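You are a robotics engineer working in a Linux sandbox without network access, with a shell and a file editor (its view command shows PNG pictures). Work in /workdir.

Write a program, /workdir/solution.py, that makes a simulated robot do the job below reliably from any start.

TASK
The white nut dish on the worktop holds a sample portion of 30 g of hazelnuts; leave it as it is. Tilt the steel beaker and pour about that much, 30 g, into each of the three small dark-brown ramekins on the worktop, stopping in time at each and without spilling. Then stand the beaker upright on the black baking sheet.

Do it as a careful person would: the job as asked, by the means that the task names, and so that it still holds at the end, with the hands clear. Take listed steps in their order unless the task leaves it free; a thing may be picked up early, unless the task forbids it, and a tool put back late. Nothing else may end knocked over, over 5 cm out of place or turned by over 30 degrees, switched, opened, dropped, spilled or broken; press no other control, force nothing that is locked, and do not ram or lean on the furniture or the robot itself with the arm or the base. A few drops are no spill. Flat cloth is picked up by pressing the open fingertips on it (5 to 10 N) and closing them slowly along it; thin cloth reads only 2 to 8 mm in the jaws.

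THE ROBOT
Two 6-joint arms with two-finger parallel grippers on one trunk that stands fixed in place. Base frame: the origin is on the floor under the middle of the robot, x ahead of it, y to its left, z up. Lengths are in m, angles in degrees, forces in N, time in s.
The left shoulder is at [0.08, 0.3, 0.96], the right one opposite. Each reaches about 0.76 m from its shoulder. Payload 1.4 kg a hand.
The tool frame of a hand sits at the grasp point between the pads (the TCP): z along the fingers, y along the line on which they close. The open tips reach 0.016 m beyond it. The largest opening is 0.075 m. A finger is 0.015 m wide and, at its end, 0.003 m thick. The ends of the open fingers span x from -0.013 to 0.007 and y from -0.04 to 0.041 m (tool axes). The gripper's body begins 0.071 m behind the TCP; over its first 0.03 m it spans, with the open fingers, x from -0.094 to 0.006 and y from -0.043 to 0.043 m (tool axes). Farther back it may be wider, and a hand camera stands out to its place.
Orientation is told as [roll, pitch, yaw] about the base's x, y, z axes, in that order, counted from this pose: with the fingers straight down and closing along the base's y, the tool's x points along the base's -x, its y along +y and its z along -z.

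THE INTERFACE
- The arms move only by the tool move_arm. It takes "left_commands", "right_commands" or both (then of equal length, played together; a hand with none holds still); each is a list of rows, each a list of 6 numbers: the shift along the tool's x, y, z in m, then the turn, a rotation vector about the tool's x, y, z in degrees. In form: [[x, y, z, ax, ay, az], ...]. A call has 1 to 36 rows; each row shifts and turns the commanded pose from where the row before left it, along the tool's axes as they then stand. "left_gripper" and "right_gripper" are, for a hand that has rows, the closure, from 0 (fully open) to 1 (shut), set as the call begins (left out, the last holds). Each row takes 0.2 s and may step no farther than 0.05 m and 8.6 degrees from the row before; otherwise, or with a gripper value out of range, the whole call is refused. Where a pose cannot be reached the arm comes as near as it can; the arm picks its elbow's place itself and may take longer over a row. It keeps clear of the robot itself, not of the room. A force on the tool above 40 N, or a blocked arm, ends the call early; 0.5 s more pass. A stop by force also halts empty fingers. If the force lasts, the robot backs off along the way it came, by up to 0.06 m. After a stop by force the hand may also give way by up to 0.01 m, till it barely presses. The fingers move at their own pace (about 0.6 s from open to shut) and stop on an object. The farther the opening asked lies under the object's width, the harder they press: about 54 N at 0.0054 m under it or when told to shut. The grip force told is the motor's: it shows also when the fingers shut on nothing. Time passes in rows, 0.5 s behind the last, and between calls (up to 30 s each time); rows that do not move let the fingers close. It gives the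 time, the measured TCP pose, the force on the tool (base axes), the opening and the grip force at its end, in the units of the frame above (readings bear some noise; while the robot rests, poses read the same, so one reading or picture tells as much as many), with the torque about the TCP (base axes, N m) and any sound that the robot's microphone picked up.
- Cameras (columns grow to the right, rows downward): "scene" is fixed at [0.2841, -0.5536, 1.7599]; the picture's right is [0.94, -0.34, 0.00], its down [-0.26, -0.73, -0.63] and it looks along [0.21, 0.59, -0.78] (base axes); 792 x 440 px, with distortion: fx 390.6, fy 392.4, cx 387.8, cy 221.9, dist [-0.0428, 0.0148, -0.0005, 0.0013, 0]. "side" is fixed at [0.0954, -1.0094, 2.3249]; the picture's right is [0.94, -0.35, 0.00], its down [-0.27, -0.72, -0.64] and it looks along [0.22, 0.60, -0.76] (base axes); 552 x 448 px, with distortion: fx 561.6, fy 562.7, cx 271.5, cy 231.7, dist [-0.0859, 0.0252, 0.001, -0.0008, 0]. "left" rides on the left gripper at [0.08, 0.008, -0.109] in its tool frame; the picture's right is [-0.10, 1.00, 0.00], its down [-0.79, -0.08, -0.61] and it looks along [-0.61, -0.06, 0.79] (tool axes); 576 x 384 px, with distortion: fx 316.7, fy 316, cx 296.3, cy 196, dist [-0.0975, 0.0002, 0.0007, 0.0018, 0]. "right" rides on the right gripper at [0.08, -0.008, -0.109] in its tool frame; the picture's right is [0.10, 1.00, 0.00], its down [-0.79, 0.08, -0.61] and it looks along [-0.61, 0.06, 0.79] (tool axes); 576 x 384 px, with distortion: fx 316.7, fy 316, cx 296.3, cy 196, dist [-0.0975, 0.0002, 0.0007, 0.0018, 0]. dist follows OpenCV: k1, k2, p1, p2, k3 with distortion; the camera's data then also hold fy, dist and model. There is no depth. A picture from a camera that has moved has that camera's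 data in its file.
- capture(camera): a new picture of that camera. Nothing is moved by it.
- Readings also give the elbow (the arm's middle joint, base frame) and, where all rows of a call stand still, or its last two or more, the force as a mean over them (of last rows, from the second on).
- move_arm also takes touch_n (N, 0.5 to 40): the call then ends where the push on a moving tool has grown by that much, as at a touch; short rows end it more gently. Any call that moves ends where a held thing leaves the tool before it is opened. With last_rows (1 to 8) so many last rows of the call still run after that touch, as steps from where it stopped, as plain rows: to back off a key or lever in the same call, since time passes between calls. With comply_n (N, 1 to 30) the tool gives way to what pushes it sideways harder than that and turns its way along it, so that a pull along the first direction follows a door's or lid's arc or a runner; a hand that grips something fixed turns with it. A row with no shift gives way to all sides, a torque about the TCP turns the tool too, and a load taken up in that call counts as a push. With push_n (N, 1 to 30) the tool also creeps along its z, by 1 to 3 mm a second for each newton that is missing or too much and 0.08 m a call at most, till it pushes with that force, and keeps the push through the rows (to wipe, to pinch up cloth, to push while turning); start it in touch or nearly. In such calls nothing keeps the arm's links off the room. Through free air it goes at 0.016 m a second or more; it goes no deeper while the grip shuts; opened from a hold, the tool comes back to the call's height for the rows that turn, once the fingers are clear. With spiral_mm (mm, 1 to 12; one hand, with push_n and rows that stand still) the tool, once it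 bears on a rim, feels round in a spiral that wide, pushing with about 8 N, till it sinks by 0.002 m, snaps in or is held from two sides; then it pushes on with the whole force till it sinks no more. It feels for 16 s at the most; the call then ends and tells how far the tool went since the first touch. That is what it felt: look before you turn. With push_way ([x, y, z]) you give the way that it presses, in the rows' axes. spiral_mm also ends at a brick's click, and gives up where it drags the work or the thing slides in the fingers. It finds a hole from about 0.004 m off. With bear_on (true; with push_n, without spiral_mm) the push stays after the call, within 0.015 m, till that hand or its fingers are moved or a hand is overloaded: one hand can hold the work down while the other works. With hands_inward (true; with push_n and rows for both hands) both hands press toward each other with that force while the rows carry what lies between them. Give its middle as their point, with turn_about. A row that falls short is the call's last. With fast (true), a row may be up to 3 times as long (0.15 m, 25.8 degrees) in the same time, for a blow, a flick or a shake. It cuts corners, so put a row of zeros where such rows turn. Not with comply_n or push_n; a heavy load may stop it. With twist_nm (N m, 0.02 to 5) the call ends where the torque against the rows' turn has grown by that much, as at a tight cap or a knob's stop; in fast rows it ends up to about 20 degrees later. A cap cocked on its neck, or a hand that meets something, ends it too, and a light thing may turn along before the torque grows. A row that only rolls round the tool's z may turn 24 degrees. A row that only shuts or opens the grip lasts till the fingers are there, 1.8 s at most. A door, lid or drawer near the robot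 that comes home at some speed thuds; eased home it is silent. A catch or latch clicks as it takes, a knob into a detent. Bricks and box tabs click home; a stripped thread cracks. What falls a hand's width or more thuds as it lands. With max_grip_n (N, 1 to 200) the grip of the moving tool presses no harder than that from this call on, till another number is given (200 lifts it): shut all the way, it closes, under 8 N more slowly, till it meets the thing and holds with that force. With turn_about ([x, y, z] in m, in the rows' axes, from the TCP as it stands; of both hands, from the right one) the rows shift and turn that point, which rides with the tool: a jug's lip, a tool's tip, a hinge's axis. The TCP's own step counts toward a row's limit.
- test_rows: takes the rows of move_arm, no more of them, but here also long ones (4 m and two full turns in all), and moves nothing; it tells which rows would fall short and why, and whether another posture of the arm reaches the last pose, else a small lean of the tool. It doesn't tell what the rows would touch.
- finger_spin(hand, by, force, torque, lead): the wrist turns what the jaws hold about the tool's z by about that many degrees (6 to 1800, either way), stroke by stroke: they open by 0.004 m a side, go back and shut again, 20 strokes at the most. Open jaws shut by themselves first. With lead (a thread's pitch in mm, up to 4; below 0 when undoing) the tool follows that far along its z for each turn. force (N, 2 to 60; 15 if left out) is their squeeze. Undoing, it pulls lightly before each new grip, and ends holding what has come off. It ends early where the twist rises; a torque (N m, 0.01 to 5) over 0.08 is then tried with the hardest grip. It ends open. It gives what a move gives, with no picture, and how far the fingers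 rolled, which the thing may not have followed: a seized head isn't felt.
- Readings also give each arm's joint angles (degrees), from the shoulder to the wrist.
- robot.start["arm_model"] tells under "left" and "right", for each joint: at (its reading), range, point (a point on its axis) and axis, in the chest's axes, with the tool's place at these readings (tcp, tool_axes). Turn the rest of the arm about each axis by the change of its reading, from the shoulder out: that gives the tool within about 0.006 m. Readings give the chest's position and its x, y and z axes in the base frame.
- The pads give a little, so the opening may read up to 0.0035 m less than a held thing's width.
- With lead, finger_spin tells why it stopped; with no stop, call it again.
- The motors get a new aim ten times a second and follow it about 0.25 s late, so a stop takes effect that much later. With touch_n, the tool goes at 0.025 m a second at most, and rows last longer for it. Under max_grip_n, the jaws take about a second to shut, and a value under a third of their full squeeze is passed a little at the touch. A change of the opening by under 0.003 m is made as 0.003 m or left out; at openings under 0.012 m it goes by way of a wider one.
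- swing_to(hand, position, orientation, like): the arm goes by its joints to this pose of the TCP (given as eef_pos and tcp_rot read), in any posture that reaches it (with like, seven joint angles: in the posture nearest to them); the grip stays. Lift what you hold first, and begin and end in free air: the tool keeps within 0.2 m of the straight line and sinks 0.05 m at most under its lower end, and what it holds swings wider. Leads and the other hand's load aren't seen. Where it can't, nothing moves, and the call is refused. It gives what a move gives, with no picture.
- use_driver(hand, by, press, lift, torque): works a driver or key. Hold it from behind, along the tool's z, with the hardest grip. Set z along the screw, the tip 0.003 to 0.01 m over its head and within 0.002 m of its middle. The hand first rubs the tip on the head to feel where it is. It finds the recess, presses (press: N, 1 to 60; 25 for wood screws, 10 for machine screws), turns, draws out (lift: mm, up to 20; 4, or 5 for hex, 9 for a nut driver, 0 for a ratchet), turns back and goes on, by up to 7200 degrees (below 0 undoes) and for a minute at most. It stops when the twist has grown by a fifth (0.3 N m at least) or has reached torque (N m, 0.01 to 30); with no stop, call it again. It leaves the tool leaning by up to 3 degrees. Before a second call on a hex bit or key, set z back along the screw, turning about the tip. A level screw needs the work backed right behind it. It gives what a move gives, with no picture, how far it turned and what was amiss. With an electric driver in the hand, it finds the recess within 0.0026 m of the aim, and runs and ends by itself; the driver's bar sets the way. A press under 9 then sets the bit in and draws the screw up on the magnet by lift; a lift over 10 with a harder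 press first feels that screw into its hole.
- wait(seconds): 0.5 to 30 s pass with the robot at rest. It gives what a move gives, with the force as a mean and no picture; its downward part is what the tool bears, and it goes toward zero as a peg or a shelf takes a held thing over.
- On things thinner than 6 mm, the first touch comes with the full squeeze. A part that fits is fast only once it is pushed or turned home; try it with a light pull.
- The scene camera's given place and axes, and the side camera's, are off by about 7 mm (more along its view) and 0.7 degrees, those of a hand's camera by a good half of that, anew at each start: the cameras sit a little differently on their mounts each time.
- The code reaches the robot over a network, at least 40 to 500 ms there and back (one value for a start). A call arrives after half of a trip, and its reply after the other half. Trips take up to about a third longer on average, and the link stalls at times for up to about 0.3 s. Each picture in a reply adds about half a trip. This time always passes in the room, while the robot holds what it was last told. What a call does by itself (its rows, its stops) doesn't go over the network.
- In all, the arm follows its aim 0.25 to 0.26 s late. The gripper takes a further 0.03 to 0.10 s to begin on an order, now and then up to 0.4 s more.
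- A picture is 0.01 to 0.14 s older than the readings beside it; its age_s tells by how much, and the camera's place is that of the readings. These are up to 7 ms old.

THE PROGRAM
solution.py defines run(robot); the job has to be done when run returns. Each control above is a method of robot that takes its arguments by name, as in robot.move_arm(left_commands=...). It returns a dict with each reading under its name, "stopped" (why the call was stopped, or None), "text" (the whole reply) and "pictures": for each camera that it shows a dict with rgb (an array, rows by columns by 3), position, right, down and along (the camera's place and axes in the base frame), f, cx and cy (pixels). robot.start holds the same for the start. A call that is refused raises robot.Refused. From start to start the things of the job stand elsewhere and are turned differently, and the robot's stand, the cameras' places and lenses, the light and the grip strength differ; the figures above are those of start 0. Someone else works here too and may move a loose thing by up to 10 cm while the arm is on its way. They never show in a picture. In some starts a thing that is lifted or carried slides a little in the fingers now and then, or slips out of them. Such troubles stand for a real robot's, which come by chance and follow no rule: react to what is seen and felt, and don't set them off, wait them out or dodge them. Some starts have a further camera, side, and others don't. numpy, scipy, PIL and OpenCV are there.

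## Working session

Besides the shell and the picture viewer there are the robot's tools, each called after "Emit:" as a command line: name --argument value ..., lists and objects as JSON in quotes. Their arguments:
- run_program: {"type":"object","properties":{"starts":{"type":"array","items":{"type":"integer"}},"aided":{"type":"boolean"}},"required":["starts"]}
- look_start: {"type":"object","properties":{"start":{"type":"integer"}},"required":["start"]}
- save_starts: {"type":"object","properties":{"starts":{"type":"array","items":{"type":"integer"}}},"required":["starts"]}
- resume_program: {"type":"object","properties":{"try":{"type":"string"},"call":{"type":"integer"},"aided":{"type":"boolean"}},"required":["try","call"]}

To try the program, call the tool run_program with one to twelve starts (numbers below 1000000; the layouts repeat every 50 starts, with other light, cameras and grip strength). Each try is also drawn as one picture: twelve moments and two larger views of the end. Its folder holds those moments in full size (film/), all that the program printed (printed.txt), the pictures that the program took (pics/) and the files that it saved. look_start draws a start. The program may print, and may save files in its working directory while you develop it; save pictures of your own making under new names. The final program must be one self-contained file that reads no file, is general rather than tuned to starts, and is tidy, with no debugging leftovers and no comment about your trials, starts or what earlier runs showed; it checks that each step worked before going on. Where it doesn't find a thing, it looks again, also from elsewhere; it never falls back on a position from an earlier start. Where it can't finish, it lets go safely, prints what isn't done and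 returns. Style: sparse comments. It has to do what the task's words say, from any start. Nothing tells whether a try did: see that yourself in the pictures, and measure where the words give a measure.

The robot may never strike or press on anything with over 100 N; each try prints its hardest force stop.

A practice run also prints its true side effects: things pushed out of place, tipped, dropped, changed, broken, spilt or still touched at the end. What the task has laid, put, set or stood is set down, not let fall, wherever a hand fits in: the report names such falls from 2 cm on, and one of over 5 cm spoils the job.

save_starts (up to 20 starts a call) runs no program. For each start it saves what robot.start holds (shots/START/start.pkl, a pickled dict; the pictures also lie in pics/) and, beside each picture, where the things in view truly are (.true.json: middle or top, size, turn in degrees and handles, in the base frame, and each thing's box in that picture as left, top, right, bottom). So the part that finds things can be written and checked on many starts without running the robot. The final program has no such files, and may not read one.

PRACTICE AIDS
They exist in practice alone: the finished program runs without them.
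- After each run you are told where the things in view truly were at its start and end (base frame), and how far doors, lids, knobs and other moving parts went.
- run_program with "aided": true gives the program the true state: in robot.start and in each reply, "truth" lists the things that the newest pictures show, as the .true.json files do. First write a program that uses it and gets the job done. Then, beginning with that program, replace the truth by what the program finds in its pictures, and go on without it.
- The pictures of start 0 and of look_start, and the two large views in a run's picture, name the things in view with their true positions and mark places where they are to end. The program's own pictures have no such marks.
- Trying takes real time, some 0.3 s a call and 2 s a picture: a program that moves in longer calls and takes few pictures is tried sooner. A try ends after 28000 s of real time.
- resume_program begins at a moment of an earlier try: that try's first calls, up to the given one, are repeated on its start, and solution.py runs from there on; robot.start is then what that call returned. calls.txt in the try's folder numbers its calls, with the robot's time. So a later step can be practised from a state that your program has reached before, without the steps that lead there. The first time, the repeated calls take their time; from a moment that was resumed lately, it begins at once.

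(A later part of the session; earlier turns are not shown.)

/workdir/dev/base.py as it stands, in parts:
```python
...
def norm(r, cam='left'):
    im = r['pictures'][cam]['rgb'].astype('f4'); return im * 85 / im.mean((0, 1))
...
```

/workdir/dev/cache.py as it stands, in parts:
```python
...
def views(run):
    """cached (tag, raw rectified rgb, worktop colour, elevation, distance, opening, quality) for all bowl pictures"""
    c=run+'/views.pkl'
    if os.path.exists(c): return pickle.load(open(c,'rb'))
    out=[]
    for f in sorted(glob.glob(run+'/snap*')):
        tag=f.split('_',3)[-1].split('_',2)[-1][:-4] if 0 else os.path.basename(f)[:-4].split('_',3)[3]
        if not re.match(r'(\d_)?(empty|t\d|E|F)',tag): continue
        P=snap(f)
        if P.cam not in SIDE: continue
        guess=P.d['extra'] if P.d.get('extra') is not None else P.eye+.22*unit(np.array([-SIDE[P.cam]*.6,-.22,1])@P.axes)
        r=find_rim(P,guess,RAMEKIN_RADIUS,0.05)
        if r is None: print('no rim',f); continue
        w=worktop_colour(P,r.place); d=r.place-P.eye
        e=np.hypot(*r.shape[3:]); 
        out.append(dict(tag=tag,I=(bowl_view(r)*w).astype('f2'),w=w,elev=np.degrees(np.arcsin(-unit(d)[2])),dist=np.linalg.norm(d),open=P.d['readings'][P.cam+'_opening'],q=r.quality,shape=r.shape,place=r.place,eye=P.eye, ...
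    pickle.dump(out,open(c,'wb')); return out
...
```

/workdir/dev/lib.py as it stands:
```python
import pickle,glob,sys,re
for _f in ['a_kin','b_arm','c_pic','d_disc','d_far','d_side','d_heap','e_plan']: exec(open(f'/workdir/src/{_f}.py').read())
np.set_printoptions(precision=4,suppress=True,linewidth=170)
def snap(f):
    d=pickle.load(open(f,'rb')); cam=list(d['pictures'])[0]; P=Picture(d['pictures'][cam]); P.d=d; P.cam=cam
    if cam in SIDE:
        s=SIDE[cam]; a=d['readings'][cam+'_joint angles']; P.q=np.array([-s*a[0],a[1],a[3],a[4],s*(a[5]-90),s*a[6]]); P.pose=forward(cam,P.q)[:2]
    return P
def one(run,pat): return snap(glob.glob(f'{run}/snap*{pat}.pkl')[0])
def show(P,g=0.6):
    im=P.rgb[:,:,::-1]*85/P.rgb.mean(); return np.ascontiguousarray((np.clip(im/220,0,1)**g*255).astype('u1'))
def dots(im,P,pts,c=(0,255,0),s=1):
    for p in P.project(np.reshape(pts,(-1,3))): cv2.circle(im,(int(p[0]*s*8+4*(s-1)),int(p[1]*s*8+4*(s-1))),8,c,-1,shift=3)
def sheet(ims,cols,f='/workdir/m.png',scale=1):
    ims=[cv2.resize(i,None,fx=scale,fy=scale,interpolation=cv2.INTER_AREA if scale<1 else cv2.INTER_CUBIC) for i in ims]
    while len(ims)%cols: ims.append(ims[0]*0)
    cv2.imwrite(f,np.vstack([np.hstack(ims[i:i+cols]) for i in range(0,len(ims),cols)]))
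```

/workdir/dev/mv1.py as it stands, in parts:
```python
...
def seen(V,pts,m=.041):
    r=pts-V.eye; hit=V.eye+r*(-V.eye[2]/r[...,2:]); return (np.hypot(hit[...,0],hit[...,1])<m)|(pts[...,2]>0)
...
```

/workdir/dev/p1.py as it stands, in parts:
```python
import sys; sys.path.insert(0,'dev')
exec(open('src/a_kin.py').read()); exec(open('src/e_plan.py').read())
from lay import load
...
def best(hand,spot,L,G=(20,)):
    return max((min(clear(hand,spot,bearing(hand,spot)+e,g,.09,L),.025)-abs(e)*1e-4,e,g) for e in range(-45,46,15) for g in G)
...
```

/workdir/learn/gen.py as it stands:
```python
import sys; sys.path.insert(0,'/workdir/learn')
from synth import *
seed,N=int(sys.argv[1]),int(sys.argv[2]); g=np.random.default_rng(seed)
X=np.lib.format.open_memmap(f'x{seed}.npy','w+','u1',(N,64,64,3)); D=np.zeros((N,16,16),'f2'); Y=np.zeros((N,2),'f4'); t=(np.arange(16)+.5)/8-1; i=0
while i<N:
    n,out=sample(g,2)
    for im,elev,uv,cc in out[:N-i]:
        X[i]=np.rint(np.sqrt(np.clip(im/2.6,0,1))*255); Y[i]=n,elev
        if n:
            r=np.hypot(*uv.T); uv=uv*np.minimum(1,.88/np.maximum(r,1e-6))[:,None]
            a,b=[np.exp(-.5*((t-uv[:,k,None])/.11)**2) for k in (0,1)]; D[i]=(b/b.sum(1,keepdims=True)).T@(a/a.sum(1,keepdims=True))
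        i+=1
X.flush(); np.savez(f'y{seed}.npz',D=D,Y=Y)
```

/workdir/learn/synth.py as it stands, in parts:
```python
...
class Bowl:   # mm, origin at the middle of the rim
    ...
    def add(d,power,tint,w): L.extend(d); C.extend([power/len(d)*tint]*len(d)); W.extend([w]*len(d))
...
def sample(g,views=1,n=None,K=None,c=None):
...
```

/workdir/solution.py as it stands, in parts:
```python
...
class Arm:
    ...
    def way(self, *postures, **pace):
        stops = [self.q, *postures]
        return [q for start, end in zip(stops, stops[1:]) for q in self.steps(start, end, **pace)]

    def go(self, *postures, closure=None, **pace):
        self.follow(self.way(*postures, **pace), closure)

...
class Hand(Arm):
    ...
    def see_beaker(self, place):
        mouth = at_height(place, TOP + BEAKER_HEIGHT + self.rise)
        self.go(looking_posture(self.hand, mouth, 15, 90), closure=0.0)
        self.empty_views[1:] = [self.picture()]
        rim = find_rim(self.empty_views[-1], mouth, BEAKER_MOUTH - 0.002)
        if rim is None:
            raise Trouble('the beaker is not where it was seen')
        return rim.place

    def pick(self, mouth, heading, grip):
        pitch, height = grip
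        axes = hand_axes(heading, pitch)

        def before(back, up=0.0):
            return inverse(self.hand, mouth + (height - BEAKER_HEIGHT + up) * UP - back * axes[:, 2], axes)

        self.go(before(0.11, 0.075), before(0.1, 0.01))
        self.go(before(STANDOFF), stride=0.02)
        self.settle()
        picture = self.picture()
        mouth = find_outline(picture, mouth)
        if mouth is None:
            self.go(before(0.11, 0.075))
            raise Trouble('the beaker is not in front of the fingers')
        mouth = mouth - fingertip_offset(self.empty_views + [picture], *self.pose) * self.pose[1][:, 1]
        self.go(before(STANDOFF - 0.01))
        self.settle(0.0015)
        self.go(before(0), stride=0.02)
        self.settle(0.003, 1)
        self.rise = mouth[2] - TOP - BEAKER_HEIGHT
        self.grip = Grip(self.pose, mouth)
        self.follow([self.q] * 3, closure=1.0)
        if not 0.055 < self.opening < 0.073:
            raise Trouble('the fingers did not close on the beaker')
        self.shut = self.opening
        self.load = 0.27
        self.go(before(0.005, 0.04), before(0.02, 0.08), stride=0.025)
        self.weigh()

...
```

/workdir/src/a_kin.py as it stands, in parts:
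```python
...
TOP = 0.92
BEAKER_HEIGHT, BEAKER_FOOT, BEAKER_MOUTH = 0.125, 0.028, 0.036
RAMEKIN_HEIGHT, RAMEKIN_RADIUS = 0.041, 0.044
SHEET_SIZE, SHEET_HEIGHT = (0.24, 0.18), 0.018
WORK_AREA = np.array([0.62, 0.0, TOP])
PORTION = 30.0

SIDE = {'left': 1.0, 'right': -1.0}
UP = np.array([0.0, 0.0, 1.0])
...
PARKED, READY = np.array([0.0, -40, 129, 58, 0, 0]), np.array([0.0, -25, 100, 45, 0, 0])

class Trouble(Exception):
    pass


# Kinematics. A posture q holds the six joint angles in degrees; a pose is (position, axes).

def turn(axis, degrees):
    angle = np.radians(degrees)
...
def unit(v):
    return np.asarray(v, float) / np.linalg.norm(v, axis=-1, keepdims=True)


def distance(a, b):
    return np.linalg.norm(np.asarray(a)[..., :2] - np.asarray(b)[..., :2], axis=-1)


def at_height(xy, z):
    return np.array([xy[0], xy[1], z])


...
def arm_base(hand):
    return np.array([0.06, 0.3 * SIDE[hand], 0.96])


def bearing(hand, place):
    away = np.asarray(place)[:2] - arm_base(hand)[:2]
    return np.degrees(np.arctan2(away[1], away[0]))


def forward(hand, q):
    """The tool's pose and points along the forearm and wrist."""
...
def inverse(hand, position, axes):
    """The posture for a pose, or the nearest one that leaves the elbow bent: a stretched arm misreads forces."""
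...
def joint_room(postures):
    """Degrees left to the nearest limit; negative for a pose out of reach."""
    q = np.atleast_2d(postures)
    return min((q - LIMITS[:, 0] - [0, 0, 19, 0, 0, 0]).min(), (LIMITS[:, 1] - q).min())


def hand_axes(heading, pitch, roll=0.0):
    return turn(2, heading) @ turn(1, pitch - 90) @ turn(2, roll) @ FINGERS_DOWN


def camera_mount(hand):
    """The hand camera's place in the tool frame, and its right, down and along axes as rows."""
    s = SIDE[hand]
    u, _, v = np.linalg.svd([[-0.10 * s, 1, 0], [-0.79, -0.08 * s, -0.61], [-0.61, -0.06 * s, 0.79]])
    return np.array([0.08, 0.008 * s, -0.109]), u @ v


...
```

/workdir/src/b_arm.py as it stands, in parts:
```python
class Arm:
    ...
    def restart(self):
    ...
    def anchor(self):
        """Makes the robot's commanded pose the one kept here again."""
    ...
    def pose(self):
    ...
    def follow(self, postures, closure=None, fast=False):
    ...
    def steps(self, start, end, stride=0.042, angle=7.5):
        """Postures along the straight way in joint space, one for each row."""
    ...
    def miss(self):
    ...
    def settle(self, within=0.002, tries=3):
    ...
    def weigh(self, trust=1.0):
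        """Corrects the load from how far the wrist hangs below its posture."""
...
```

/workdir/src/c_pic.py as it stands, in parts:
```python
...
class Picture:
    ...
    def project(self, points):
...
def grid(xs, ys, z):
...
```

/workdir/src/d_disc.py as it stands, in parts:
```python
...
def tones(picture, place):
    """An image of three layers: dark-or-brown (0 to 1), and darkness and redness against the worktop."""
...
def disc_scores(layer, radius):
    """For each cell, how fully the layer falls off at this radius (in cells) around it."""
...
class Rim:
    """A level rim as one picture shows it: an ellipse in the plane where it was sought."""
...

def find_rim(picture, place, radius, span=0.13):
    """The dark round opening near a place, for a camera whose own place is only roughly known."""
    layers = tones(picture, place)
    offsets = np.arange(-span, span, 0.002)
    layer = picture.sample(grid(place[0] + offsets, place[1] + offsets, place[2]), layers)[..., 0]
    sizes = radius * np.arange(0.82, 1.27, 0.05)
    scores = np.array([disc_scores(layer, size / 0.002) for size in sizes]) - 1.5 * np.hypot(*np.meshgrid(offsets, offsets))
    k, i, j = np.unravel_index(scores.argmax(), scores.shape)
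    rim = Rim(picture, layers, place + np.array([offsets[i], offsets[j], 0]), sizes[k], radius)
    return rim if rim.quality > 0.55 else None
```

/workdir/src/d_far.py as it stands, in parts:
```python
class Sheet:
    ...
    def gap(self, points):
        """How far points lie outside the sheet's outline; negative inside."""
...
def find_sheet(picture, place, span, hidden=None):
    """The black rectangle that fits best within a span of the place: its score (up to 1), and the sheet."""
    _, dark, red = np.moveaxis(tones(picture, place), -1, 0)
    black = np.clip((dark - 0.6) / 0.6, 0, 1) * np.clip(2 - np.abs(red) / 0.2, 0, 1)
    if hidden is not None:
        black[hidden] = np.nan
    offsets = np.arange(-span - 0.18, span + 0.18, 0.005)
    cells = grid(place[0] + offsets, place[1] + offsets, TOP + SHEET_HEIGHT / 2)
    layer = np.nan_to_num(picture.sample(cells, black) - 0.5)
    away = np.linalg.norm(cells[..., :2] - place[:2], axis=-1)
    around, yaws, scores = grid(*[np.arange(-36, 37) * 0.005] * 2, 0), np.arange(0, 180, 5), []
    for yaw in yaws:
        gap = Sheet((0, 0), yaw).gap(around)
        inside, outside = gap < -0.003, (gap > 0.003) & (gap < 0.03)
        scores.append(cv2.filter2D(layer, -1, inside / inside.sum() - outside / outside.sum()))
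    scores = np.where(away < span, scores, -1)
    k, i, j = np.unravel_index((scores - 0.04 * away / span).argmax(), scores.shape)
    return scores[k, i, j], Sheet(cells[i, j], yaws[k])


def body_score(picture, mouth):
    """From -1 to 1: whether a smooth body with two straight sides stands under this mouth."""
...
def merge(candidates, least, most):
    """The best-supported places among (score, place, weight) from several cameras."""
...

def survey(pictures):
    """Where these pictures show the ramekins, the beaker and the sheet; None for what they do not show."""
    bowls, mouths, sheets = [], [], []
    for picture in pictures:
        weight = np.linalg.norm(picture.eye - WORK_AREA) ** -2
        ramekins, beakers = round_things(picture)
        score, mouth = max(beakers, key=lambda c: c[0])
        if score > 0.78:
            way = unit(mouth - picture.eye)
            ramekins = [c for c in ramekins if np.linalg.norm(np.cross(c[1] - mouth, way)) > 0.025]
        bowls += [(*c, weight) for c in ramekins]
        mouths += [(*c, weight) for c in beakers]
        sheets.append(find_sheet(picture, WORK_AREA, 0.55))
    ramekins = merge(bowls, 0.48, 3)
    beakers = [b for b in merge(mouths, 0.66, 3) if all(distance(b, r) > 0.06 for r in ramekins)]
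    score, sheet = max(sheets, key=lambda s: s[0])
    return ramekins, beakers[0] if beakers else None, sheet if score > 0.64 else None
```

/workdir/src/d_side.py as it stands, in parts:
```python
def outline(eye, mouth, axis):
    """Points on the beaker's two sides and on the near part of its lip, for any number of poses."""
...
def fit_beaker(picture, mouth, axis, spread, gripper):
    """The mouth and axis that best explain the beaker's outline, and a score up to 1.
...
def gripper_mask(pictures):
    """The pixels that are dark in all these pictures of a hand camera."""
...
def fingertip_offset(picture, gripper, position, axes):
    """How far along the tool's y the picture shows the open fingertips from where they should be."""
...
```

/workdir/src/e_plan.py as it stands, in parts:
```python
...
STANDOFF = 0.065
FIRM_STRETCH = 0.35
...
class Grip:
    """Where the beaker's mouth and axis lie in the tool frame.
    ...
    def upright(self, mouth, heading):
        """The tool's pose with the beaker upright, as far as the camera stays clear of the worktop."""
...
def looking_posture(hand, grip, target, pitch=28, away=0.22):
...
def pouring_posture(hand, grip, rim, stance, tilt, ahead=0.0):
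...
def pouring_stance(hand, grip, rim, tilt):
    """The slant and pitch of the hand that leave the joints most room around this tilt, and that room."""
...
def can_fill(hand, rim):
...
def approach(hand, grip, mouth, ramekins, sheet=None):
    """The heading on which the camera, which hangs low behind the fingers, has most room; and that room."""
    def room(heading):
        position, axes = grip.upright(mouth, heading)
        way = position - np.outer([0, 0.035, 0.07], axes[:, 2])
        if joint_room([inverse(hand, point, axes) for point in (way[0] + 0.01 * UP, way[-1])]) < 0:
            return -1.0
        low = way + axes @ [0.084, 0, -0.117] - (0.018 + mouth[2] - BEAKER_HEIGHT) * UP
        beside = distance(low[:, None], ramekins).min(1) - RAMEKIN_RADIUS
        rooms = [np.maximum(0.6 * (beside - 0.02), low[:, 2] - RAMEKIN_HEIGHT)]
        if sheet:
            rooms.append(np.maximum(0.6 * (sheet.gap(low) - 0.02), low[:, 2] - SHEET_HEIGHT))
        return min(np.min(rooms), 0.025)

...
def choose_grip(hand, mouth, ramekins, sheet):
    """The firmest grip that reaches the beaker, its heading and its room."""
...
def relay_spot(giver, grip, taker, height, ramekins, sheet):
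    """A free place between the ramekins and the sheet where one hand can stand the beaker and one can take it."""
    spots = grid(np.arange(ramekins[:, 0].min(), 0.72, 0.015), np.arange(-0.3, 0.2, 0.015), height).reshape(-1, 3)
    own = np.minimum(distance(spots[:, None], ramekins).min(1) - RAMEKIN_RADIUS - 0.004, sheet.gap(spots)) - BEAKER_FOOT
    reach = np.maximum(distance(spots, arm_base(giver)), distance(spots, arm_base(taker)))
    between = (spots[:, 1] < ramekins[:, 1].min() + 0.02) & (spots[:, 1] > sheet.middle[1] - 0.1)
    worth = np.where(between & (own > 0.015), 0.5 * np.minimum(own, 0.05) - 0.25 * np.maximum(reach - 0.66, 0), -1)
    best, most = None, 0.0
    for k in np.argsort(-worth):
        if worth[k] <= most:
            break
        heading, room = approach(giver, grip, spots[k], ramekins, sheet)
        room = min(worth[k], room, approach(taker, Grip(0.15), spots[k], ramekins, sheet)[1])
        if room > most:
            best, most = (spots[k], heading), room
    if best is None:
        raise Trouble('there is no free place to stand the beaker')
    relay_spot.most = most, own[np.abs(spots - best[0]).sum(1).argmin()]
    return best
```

```bash
cd /workdir; python - <<'E'
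s=open('src/e_plan.py').read()
s=s.replace("    relay_spot.most = most, own[np.abs(spots - best[0]).sum(1).argmin()]\n","").replace("[0, 0.035, 0.07], axes","[0, 0.04, 0.08], axes")
s+='''

def sheet_spot(hand, grip, sheet, height, ramekins):
    """The place nearest the sheet's middle at which the hand can stand the beaker, and its heading."""
    inward = unit(arm_base(hand)[:2] - sheet.middle)
    for nearer in np.arange(0, 0.07, 0.01):
        spot = at_height(sheet.middle + nearer * inward, height)
        heading, room = approach(hand, grip, spot, ramekins)
        if room > 0 and sheet.gap(spot) < -0.05:
            return spot, heading
    return None
'''
open('src/e_plan.py','w').write(s)
s=open('src/d_far.py').read()
s=s.replace("place[1] + offsets, TOP + SHEET_HEIGHT / 2)","place[1] + offsets, place[2] + SHEET_HEIGHT / 2)").replace("ramekins = merge(bowls, 0.48, 3)","ramekins = merge(bowls, 0.48, 5)").replace("for r in ramekins)]","for r in ramekins[:3])]")
open('src/d_far.py','w').write(s)
s=open('src/d_disc.py').read()
a=s.index('def find_rim')
s=s[:a]+'''def find_rim(picture, place, radius, plausible=lambda rim: True, span=0.13):
    """The dark round opening near a place, for a camera whose own place is only roughly known."""
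    layers = tones(picture, place)
    offsets = np.arange(-span, span, 0.002)
    cells = grid(place[0] + offsets, place[1] + offsets, place[2])
    layer = picture.sample(cells, layers)[..., 0]
    sizes = radius * np.arange(0.82, 1.27, 0.05)
    scores = np.array([disc_scores(layer, size / 0.002) for size in sizes]) - 2 * distance(cells, place)
    for _ in range(4):
        k, i, j = np.unravel_index(scores.argmax(), scores.shape)
        rim = Rim(picture, layers, cells[i, j], sizes[k], radius)
        if rim.quality > 0.55 and abs(rim.place[2] - place[2]) < 0.06 and plausible(rim):
            return rim
        scores[:, distance(cells, cells[i, j]) < 0.02] = -1
    return None
'''
open('src/d_disc.py','w').write(s)
E
sed -i 's/find_rim(P,guess,RAMEKIN_RADIUS,0.05)/find_rim(P,guess,RAMEKIN_RADIUS,span=0.05)/' dev/cache.py
cat > src/f_hand.py <<'E'


# Skills of one hand. Its places are as its own camera and joint readings have them.

FIRST_TILT, LAST_TILT = 84.0, 122.0
STANDING_SPREAD = np.array([0.007, 0.007, 0.008, 0.02, 0.03])
HELD_SPREAD = np.array([0.005, 0.002, 0.006, 0.09, 0.035])


class Hand(Arm):
    def __init__(self, robot, hand):
        super().__init__(robot, hand)
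        self.grip, self.rise, self.tilt = None, 0.0, FIRST_TILT
        self.empty_views = [Picture(robot.start['pictures'][hand])]
        self.parked, self.aside = False, np.array([SIDE[hand], 0, 0, 0, 0, 0])

    def leave(self):
        if self.parked:
            self.parked = False
            self.go(READY)

    def park(self):
        if self.grip:
            self.go(READY + 30 * self.aside)
        elif not self.parked:
            self.go(READY, PARKED + 15 * self.aside, closure=0.0)
            self.parked = True

    def back_off(self, closure=None):
        position, axes, _ = forward(self.hand, self.q)
        self.go(inverse(self.hand, position - 0.08 * axes[:, 2] + 0.03 * UP, axes),
                inverse(self.hand, position - 0.09 * axes[:, 2] + 0.09 * UP, axes), closure=closure, stride=0.03)

    def overview(self, along):
        self.leave()
        eye, camera = camera_mount(self.hand)
        target = WORK_AREA + [0, along, 0]
        axes = hand_axes(bearing(self.hand, target), 80)
        self.go(inverse(self.hand, target - axes @ (eye + 0.48 * unit(np.array([0, -0.15, 1]) @ camera)), axes))
        picture = self.picture()
        self.park()
        return picture

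    def see_beaker(self, place):
        self.leave()
        mouth = at_height(place, TOP + BEAKER_HEIGHT + self.rise)
        for _ in range(3):
            self.go(looking_posture(self.hand, None, mouth, 16), closure=0.0)
            picture = self.picture()
            rim = find_rim(picture, mouth, BEAKER_MOUTH - 0.002, lambda rim: body_score(picture, rim.place) > 0.4)
            if rim is None:
                break
            self.empty_views[1:] = [picture]
            if distance(rim.place, mouth) < 0.035:
                return rim.place
            mouth = at_height(rim.place, mouth[2])
        raise Trouble('the beaker is not where it was seen')

    def see_standing(self, mouth):
        """The mouth of the beaker that stands just beyond the open fingers."""
        picture = self.picture()
        self.gripper = gripper_mask(self.empty_views + [picture])
        mouth, _, score = fit_beaker(picture, mouth, UP, STANDING_SPREAD, self.gripper)
        if score < 0.68:
            return None
        return mouth - fingertip_offset(picture, self.gripper, *self.pose) * self.pose[1][:, 1]

    def pick(self, mouth, heading, grip):
        def before(back, up=0.0):
            position, axes = grip.upright(mouth, heading)
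            return inverse(self.hand, position + up * UP - back * axes[:, 2], axes)

        self.go(before(0.09, 0.085), before(0.08, 0.03))
        self.go(before(STANDOFF), stride=0.015)
        self.settle()
        mouth = self.see_standing(mouth)
        if mouth is None:
            self.back_off()
            raise Trouble('the beaker is not in front of the fingers')
        while joint_room(before(0)) < 0 and grip.stretch < 1.1:
            grip = Grip(grip.stretch + 0.05)
        self.go(before(STANDOFF - 0.01))
        self.settle(0.0015)
        self.go(before(0), stride=0.02)
        self.settle(0.006, 1)
        self.rise = mouth[2] - TOP - BEAKER_HEIGHT
        position, axes = self.pose
        self.follow([self.q] * 3, closure=1.0)
        if not self.holds:
            self.follow([self.q] * 3, closure=0.0)
            self.back_off()
            raise Trouble('the fingers did not close on the beaker')
        lift = before(0.005, 0.04), before(0.02, 0.08)
        grip.mouth, grip.axis = axes.T @ (mouth - position) * [1, 0, 1], unit(axes.T @ UP * [1, 0, 1])
        self.grip, self.load = grip, 0.27
        self.go(*lift, stride=0.025)
        self.weigh()

    @property
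    def holds(self):
        return 0.052 < self.opening < 0.073

    @property
    def holds_firmly(self):
        grip = self.grip
        return grip.stretch <= FIRM_STRETCH and self.opening > 0.0602 and -9 < grip.swing < 18

    def see_held(self):
        """A picture, by which the grip is corrected where the beaker has slid in the fingers."""
        if not self.holds:
            raise Trouble('the beaker has slipped out')
        picture, grip = self.picture(), self.grip
        position, axes = self.pose
        mouth, axis, score = fit_beaker(picture, position + axes @ grip.mouth, axes @ grip.axis, HELD_SPREAD, self.gripper)
        if score > 0.55:
            grip.mouth = 0.3 * grip.mouth + 0.7 * axes.T @ (mouth - position)
            grip.axis = unit((0.4 * grip.axis + 0.6 * axes.T @ axis) * [1, 0, 1])
        return picture

    def put(self, mouth, heading):
        """Stands the beaker under this place of its mouth, lets go and returns where the mouth is then seen."""
        def above(height):
            position, axes = self.grip.upright(mouth, heading)
            return inverse(self.hand, position + height * UP, axes)

        self.go(above(0.08))
        self.see_held()
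        self.go(above(0.03), stride=0.02)
        self.weigh(0.5)
        for depth in (0.012, 0.027, 0.042, 0.057):
            self.go(above(-depth), stride=0.008)
            if -self.miss()[2] > 0.009:
                break
        floor = -depth - self.miss()[2]
        self.load = 0.1
        self.go(above(floor - 0.002))
        self.load = 0.0
        self.follow([self.q] * 3, closure=0.0)
        self.grip = None
        position, axes, _ = forward(self.hand, self.q)
        self.go(inverse(self.hand, position - STANDOFF * axes[:, 2], axes), stride=0.02)
        mouth = self.see_standing(mouth + floor * UP)
        self.go(inverse(self.hand, position - 0.08 * axes[:, 2] + 0.1 * UP, axes), stride=0.03)
        if mouth is None:
            raise Trouble('the beaker is not seen standing where it was put')
        return mouth

    def hidden(self, picture):
        """The pixels that the fingers and the held beaker cover."""
        position, axes = self.pose
        height, width = picture.rgb.shape[:2]
        tips = picture.project(position + np.array([[0.01, -0.05, 0.022], [0.01, 0.05, 0.022]]) @ axes.T)
        shapes = [np.vstack([tips, [(x, y * height) for x in (0, width) for y in (0.85, 1)]])]
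        if self.grip:
            left, right, _ = outline(picture.eye, position + axes @ self.grip.mouth, axes @ self.grip.axis)
            shapes.append(picture.project(np.vstack([left + 0.1 * (left - right), right + 0.1 * (right - left)])))
        mask = np.zeros((height, width), np.uint8)
        for shape in shapes:
            cv2.fillConvexPoly(mask, cv2.convexHull(shape.astype(np.int32)), 1)
        return mask > 0

    def see_sheet(self, place):
        for away in (0.38, 0.44):
            middle = at_height(place, TOP + self.rise)
            self.go(looking_posture(self.hand, self.grip, middle, 28, away))
            picture = self.see_held() if self.grip else self.picture()
            score, sheet = find_sheet(picture, middle, 0.14, self.hidden(picture))
            if score > 0.4:
                if distance(sheet.middle, place) < 0.04 or away > 0.4:
                    return sheet
                place = sheet.middle
        raise Trouble('the baking sheet is not where it was seen')

    def see_ramekin(self, place, arrived=False):
        """The rim of the ramekin near a place, seen whole and from the usual side."""
        for shift in ([0, 0, 0], [-0.04, 0, 0.02], [0, -0.05 * SIDE[self.hand], 0.02], [0.04, 0.04 * SIDE[self.hand], 0]):
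            aim = place + shift
            for _ in range(3):
                if not arrived:
                    self.go(looking_posture(self.hand, self.grip, aim))
                self.weigh(0.4)
                rim = find_rim(self.see_held(), aim, RAMEKIN_RADIUS)
                if rim is None:
                    arrived = False
                    break
                if np.linalg.norm(rim.place - aim) < 0.014 and rim.quality > 0.7:
                    return rim
                aim, arrived = rim.place, False
        raise Trouble('a ramekin is not where it was seen')

    def shake(self, rim, stance, tilt, stroke):
        """Tips the beaker to this tilt, jogs it once along itself, tips it back and returns to look."""
        def at(back, ahead=-0.012):
            return pouring_posture(self.hand, self.grip, rim + 0.0004 * back * UP, stance, tilt - back, ahead)

        rows = self.way(at(14)) + [at(7), at(2), at(0), at(0, stroke - 0.012), at(0), at(8), at(14), at(14), at(14), at(20)]
        self.follow(rows + self.steps(rows[-1], looking_posture(self.hand, self.grip, rim)), fast=True)

    def portion(self, rim):
        """The grams in the ramekin, from more pictures where it is near a portion."""
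        guesses = [grams_in(rim)]
        if abs(guesses[0] - ENOUGH) < 5:
            again = find_rim(self.picture(), rim.place, RAMEKIN_RADIUS, span=0.02)
            guesses += [grams_in(again)] if again else []
        return np.mean(guesses)

    def fill(self, rim, grams):
        """Shakes nuts in, a few at a time, till there is a portion or the grip needs renewing; returns the grams."""
        self.tilt -= 1
        stance, room = pouring_stance(self.hand, self.grip, rim.place, self.tilt)
        chosen_at = self.tilt
        while grams < ENOUGH and self.holds_firmly:
            if self.tilt > chosen_at + 10:
                stance, room = pouring_stance(self.hand, self.grip, rim.place, self.tilt)
                chosen_at = self.tilt
            if self.tilt > LAST_TILT or room < -6:
                raise Hopeless('no more nuts come out of the beaker')
            self.shake(rim.place, stance, self.tilt, 0.022)
            rim = self.see_ramekin(rim.place, arrived=True)
            before, grams = grams, max(grams - 1, self.portion(rim))
            if grams - before < 2:
                self.tilt += 2 if grams < 2 else 1
        return grams
E
cat > src/f_job.py <<'E'


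class Job:
    """Keeps the places of the things as the fixed cameras have them; shift leads to the working hand's places."""

    def __init__(self, robot):
        self.robot = robot
        self.left, self.right = self.hands = Hand(robot, 'left'), Hand(robot, 'right')
        self.ramekins = self.beaker = self.sheet = None
        self.shift, self.confirmed = np.zeros(2), False
        self.grams, self.too_far, self.on_sheet = np.zeros(3), set(), False

    @property
    def holder(self):
        return next((hand for hand in self.hands if hand.grip), None)

    @property
    def unfilled(self):
        return [k for k in range(3) if self.grams[k] < ENOUGH]

    @property
    def obstacles(self):
        return self.ramekins + self.shift, Sheet(self.sheet.middle + self.shift, self.sheet.yaw)

    def look_around(self):
        pictures = [Picture(self.robot.capture(camera=name)['pictures'][name])
                    for name in ('scene', 'side') if name in self.robot.start['pictures']]
        views = [(self.left, 0.15), (self.right, -0.2), (self.left, 0.0), (self.right, -0.05)]
        while True:
            ramekins, beaker, sheet = survey(pictures)
            self.sheet = sheet or self.sheet
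            if beaker is not None and not self.holder:
                self.beaker = beaker
            if self.ramekins is None and len(ramekins) >= 3:
                self.ramekins = np.array(ramekins[:3])
            elif self.ramekins is not None and ramekins:
                moves = np.minimum(distance(self.ramekins[:, None], np.array(ramekins)), 0.125)
                for old, new in zip(*linear_sum_assignment(moves)):
                    if moves[old, new] < 0.125:
                        self.ramekins[old] = ramekins[new]
            if self.ramekins is not None and self.beaker is not None and self.sheet:
                return
            if not views:
                raise Hopeless('the beaker, the three ramekins and the sheet were not all found')
            hand, along = views.pop(0)
            pictures.append(hand.overview(along))

    def sighted(self, seen, known):
        if distance(seen, known + self.shift) > (0.09 if self.confirmed else 0.04):
            raise Trouble('something has been moved')
        self.shift, self.confirmed = seen[:2] - known, False

    def rim_of(self, hand, k):
        return at_height(self.ramekins[k] + self.shift, TOP + RAMEKIN_HEIGHT + hand.rise)

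    def reaches(self, hand, k):
        return hand is self.left or (k not in self.too_far and can_fill(hand.hand, self.rim_of(hand, k)))

    @property
    def wanted(self):
        return self.right if all(self.reaches(self.right, k) for k in self.unfilled) else self.left

    def take(self):
        """Picks the beaker up with the hand that needs it, or with the other where only that one gets at it."""
        def awkwardness(hand):
            grip, _, room = choose_grip(hand.hand, at_height(self.beaker + self.shift, TOP + BEAKER_HEIGHT), *self.obstacles)
            return max(grip.stretch, 0.25) + 2 * (room < 0.006) - 0.1 * (hand is self.wanted) + (room < -0.5)

        hand = min(self.hands, key=awkwardness)
        for other in self.hands:
            if other is not hand:
                other.park()
        mouth = hand.see_beaker(self.beaker + self.shift)
        self.sighted(mouth, self.beaker)
        grip, heading, _ = choose_grip(hand.hand, mouth, *self.obstacles)
        hand.tilt = FIRST_TILT + self.grams.sum() / 15
        hand.pick(mouth, heading, grip)

    def hand_over(self, hand, taker):
        spot, heading = relay_spot(hand.hand, hand.grip, taker.hand, TOP + BEAKER_HEIGHT + hand.rise, *self.obstacles)
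        self.beaker = spot[:2] - self.shift
        self.beaker = hand.put(spot, heading)[:2] - self.shift

    def fill(self, hand, k):
        rim = hand.see_ramekin(self.rim_of(hand, k))
        self.sighted(rim.place, self.ramekins[k])
        if hand is self.right and not can_fill(hand.hand, rim.place):
            self.too_far.add(k)
            return
        self.grams[k] = hand.fill(rim, hand.portion(rim))

    def finish(self, hand):
        sheet = hand.see_sheet(self.sheet.middle + self.shift)
        place = sheet_spot(hand.hand, hand.grip, sheet, TOP + BEAKER_HEIGHT + hand.rise, self.obstacles[0])
        if place is None:
            raise Trouble('the baking sheet is out of reach')
        self.sheet = Sheet(sheet.middle - self.shift, sheet.yaw)
        self.beaker = place[0][:2] - self.shift
        mouth = hand.put(*place)
        self.on_sheet = hand.see_sheet(sheet.middle).gap(mouth) < -BEAKER_FOOT
        hand.park()

    def step(self):
        hand = self.holder
        if hand is None:
            return self.take()
        near = [k for k in self.unfilled if self.reaches(hand, k)]
        if near and hand.holds_firmly:
            self.fill(hand, max(near, key=lambda k: (self.grams[k], distance(self.ramekins[k], arm_base(hand.hand)))))
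        elif not self.unfilled and hand is self.right and hand.grip.stretch <= FIRM_STRETCH:
            self.finish(hand)
        else:
            self.hand_over(hand, self.wanted)

    def recover(self):
        for hand in self.hands:
            if hand.grip and not hand.holds:
                hand.grip, hand.load = None, 0.0
                hand.restart()
                hand.back_off()
            elif hand.adrift and hand.grip is None:
                hand.back_off(closure=0.0)
            if hand.adrift:
                hand.anchor()
            hand.park()
        self.look_around()
        self.confirmed = True

    def do(self):
        for hand in self.hands:
            hand.go(PARKED + 15 * hand.aside)
            hand.parked = True
        self.look_around()
        setbacks = 0
        for _ in range(40):
            try:
                self.step()
            except Trouble as trouble:
                setbacks += 1
                if setbacks > 8:
                    raise
                print(f'Looking again: {trouble}.')
                self.recover()
            if self.on_sheet:
                return
        raise Hopeless('the job does not come to an end')

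    def give_up(self):
        for action in (lambda hand: hand.grip and hand is self.right and self.finish(hand),
                       lambda hand: hand.grip and self.hand_over(hand, hand), Hand.park):
            for hand in self.hands:
                try:
                    action(hand)
                except (Trouble, self.robot.Refused) as trouble:
                    print(f'While letting go: {trouble}.')


def run(robot):
    job = Job(robot)
    try:
        job.do()
    except (Trouble, Hopeless, robot.Refused) as trouble:
        print(f'Giving up: {trouble}.')
        job.give_up()
    print('Estimated portions:', ', '.join(f'{grams:.0f} g' for grams in job.grams))
    if job.unfilled:
        print(f'Not done: {len(job.unfilled)} of the ramekins lack their portion.')
    if not job.on_sheet:
        print('Not done: the beaker is not known to stand on the baking sheet.')
E
python - <<'E'
s=open('/workdir/src/a_kin.py').read()
s=s.replace("class Trouble(Exception):\n    pass\n","class Trouble(Exception):\n    \"\"\"A step has failed, and may work after a new look.\"\"\"\n\n\nclass Hopeless(Exception):\n    \"\"\"The job cannot be finished.\"\"\"\n").replace("PORTION = 30.0","PORTION = 30.0\nENOUGH = PORTION - 2")
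open('/workdir/src/a_kin.py','w').write(s)
E
ls learn/*.npz; ps aux | grep gen.py | head -2 | cut -c1-100
```

```text
(no output)
```

```bash
cd /workdir; python - <<'E'
exec(open('/workdir/dev/lib.py').read())
F=sorted(glob.glob('runs/017_start*/snap*count*')); print([f.split('/')[1][4:]+f[-5] for f in F])
sheet([show(snap(f),.8) for f in F[:6]],3,scale=.85)
E
grep -h "scatter" runs/017_start{10,14}/printed.txt
```

```text
['start102', 'start101', 'start142', 'start140', 'start162', 'start160', 'start202', 'start200', 'start252', 'start251', 'start282', 'start280', 'start322', 'start320', 'start382', 'start381', 'start42', 'start40', 'start62', 'start60']
scatter 0 floor 0.0061
scatter 2 lane 0.0048
scatter 1 lane 0.0067
scatter 1 floor 0.0064
scatter 2 lane 0.0049
scatter 0 lane 0.0079
```

View /workdir/m.png

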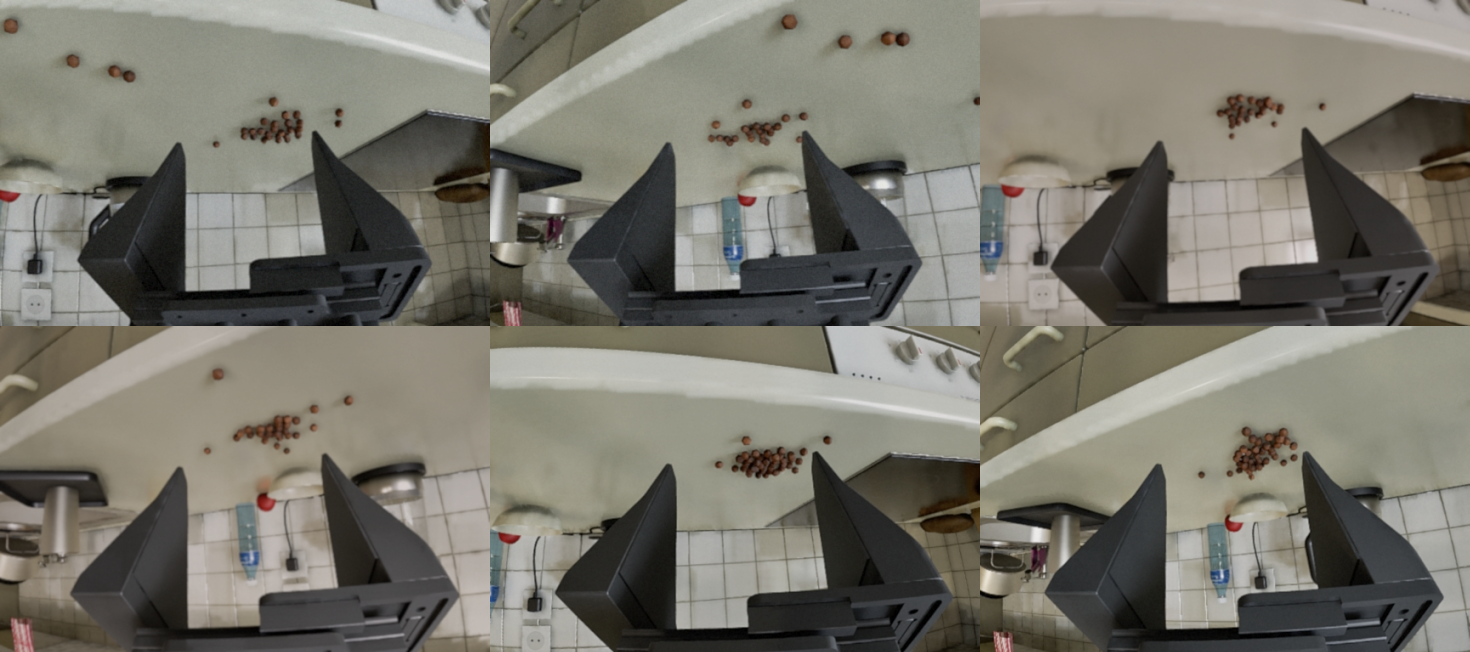

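```bash
cd /workdir/learn; while pgrep -f gen.py >/dev/null; do sleep 5; done; cat g1.log; ls *.npz; (nohup python train.py A 30000 a.pkl 1,2 > a.log 2>&1 &); (nohup python train.py B 20000 b.pkl 1,2 > b.log 2>&1 &); sleep 240; cat a.log b.log
```

```text
y1.npz
y2.npz
Still running in the background as job /tmp/bash_jobs.1000/192e98f084d5 (pid 6131).
```

```bash
cd /workdir/learn; tail -n 8 a.log; tail -n 5 b.log; ls -la; ps aux | grep train | head; wc -l ../src/*.py
```

```text
13257 weights
3000 67 synth 20-36: bias 1.62 sd 3.97 | <8: 2.10
6000 134 synth 20-36: bias -0.52 sd 3.49 | <8: 1.81
23825 weights
2000 95 synth 20-36: bias 1.09 sd 3.81 | <8: 2.05
4000 207 synth 20-36: bias 2.30 sd 3.44 | <8: 1.66
total 1010944
drwxr-xr-x 2 agent agent      4096 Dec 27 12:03 .
drwxr-xr-x 9 agent agent      4096 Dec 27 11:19 ..
-rw-r--r-- 1 agent agent       421 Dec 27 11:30 P.json
-rw-r--r-- 1 agent agent       116 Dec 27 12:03 a.log
-rw-r--r-- 1 agent agent     53600 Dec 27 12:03 a.pkl
-rw-r--r-- 1 agent agent       115 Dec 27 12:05 b.log
-rw-r--r-- 1 agent agent     95958 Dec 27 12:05 b.pkl
-rw-r--r-- 1 agent agent  10324460 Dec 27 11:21 empties.pkl
-rw-r--r-- 1 agent agent      2449 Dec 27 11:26 fit.py
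-rw-r--r-- 1 agent agent         0 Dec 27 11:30 g1.log
-rw-r--r-- 1 agent agent         0 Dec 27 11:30 g2.log
-rw-r--r-- 1 agent agent       712 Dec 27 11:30 gen.py
-rw-r--r-- 1 agent agent       928 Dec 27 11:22 look.py
-rw-r--r-- 1 agent agent      3254 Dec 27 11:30 net.py
-rw-r--r-- 1 agent agent      1254 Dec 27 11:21 real.py
-rw-r--r-- 1 agent agent     10965 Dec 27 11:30 synth.py
-rw-r--r-- 1 agent agent      2283 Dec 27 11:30 train.py
-rw-r--r-- 1 agent agent 491520128 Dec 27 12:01 x1.npy
-rw-r--r-- 1 agent agent 491520128 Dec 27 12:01 x2.npy
-rw-r--r-- 1 agent agent  20800490 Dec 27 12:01 y1.npz
-rw-r--r-- 1 agent agent  20800490 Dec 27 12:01 y2.npz
-rw-r--r-- 1 agent agent       541 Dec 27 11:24 zoom.py
agent     6322  0.0  0.0   4320  2620 ?        S    12:05   0:00 grep train
  123 ../src/a_kin.py
   97 ../src/b_arm.py
   34 ../src/c_pic.py
   87 ../src/d_disc.py
   95 ../src/d_far.py
   11 ../src/d_heap.py
   58 ../src/d_side.py
  136 ../src/e_plan.py
  223 ../src/f_hand.py
  169 ../src/f_job.py
 1033 total
```

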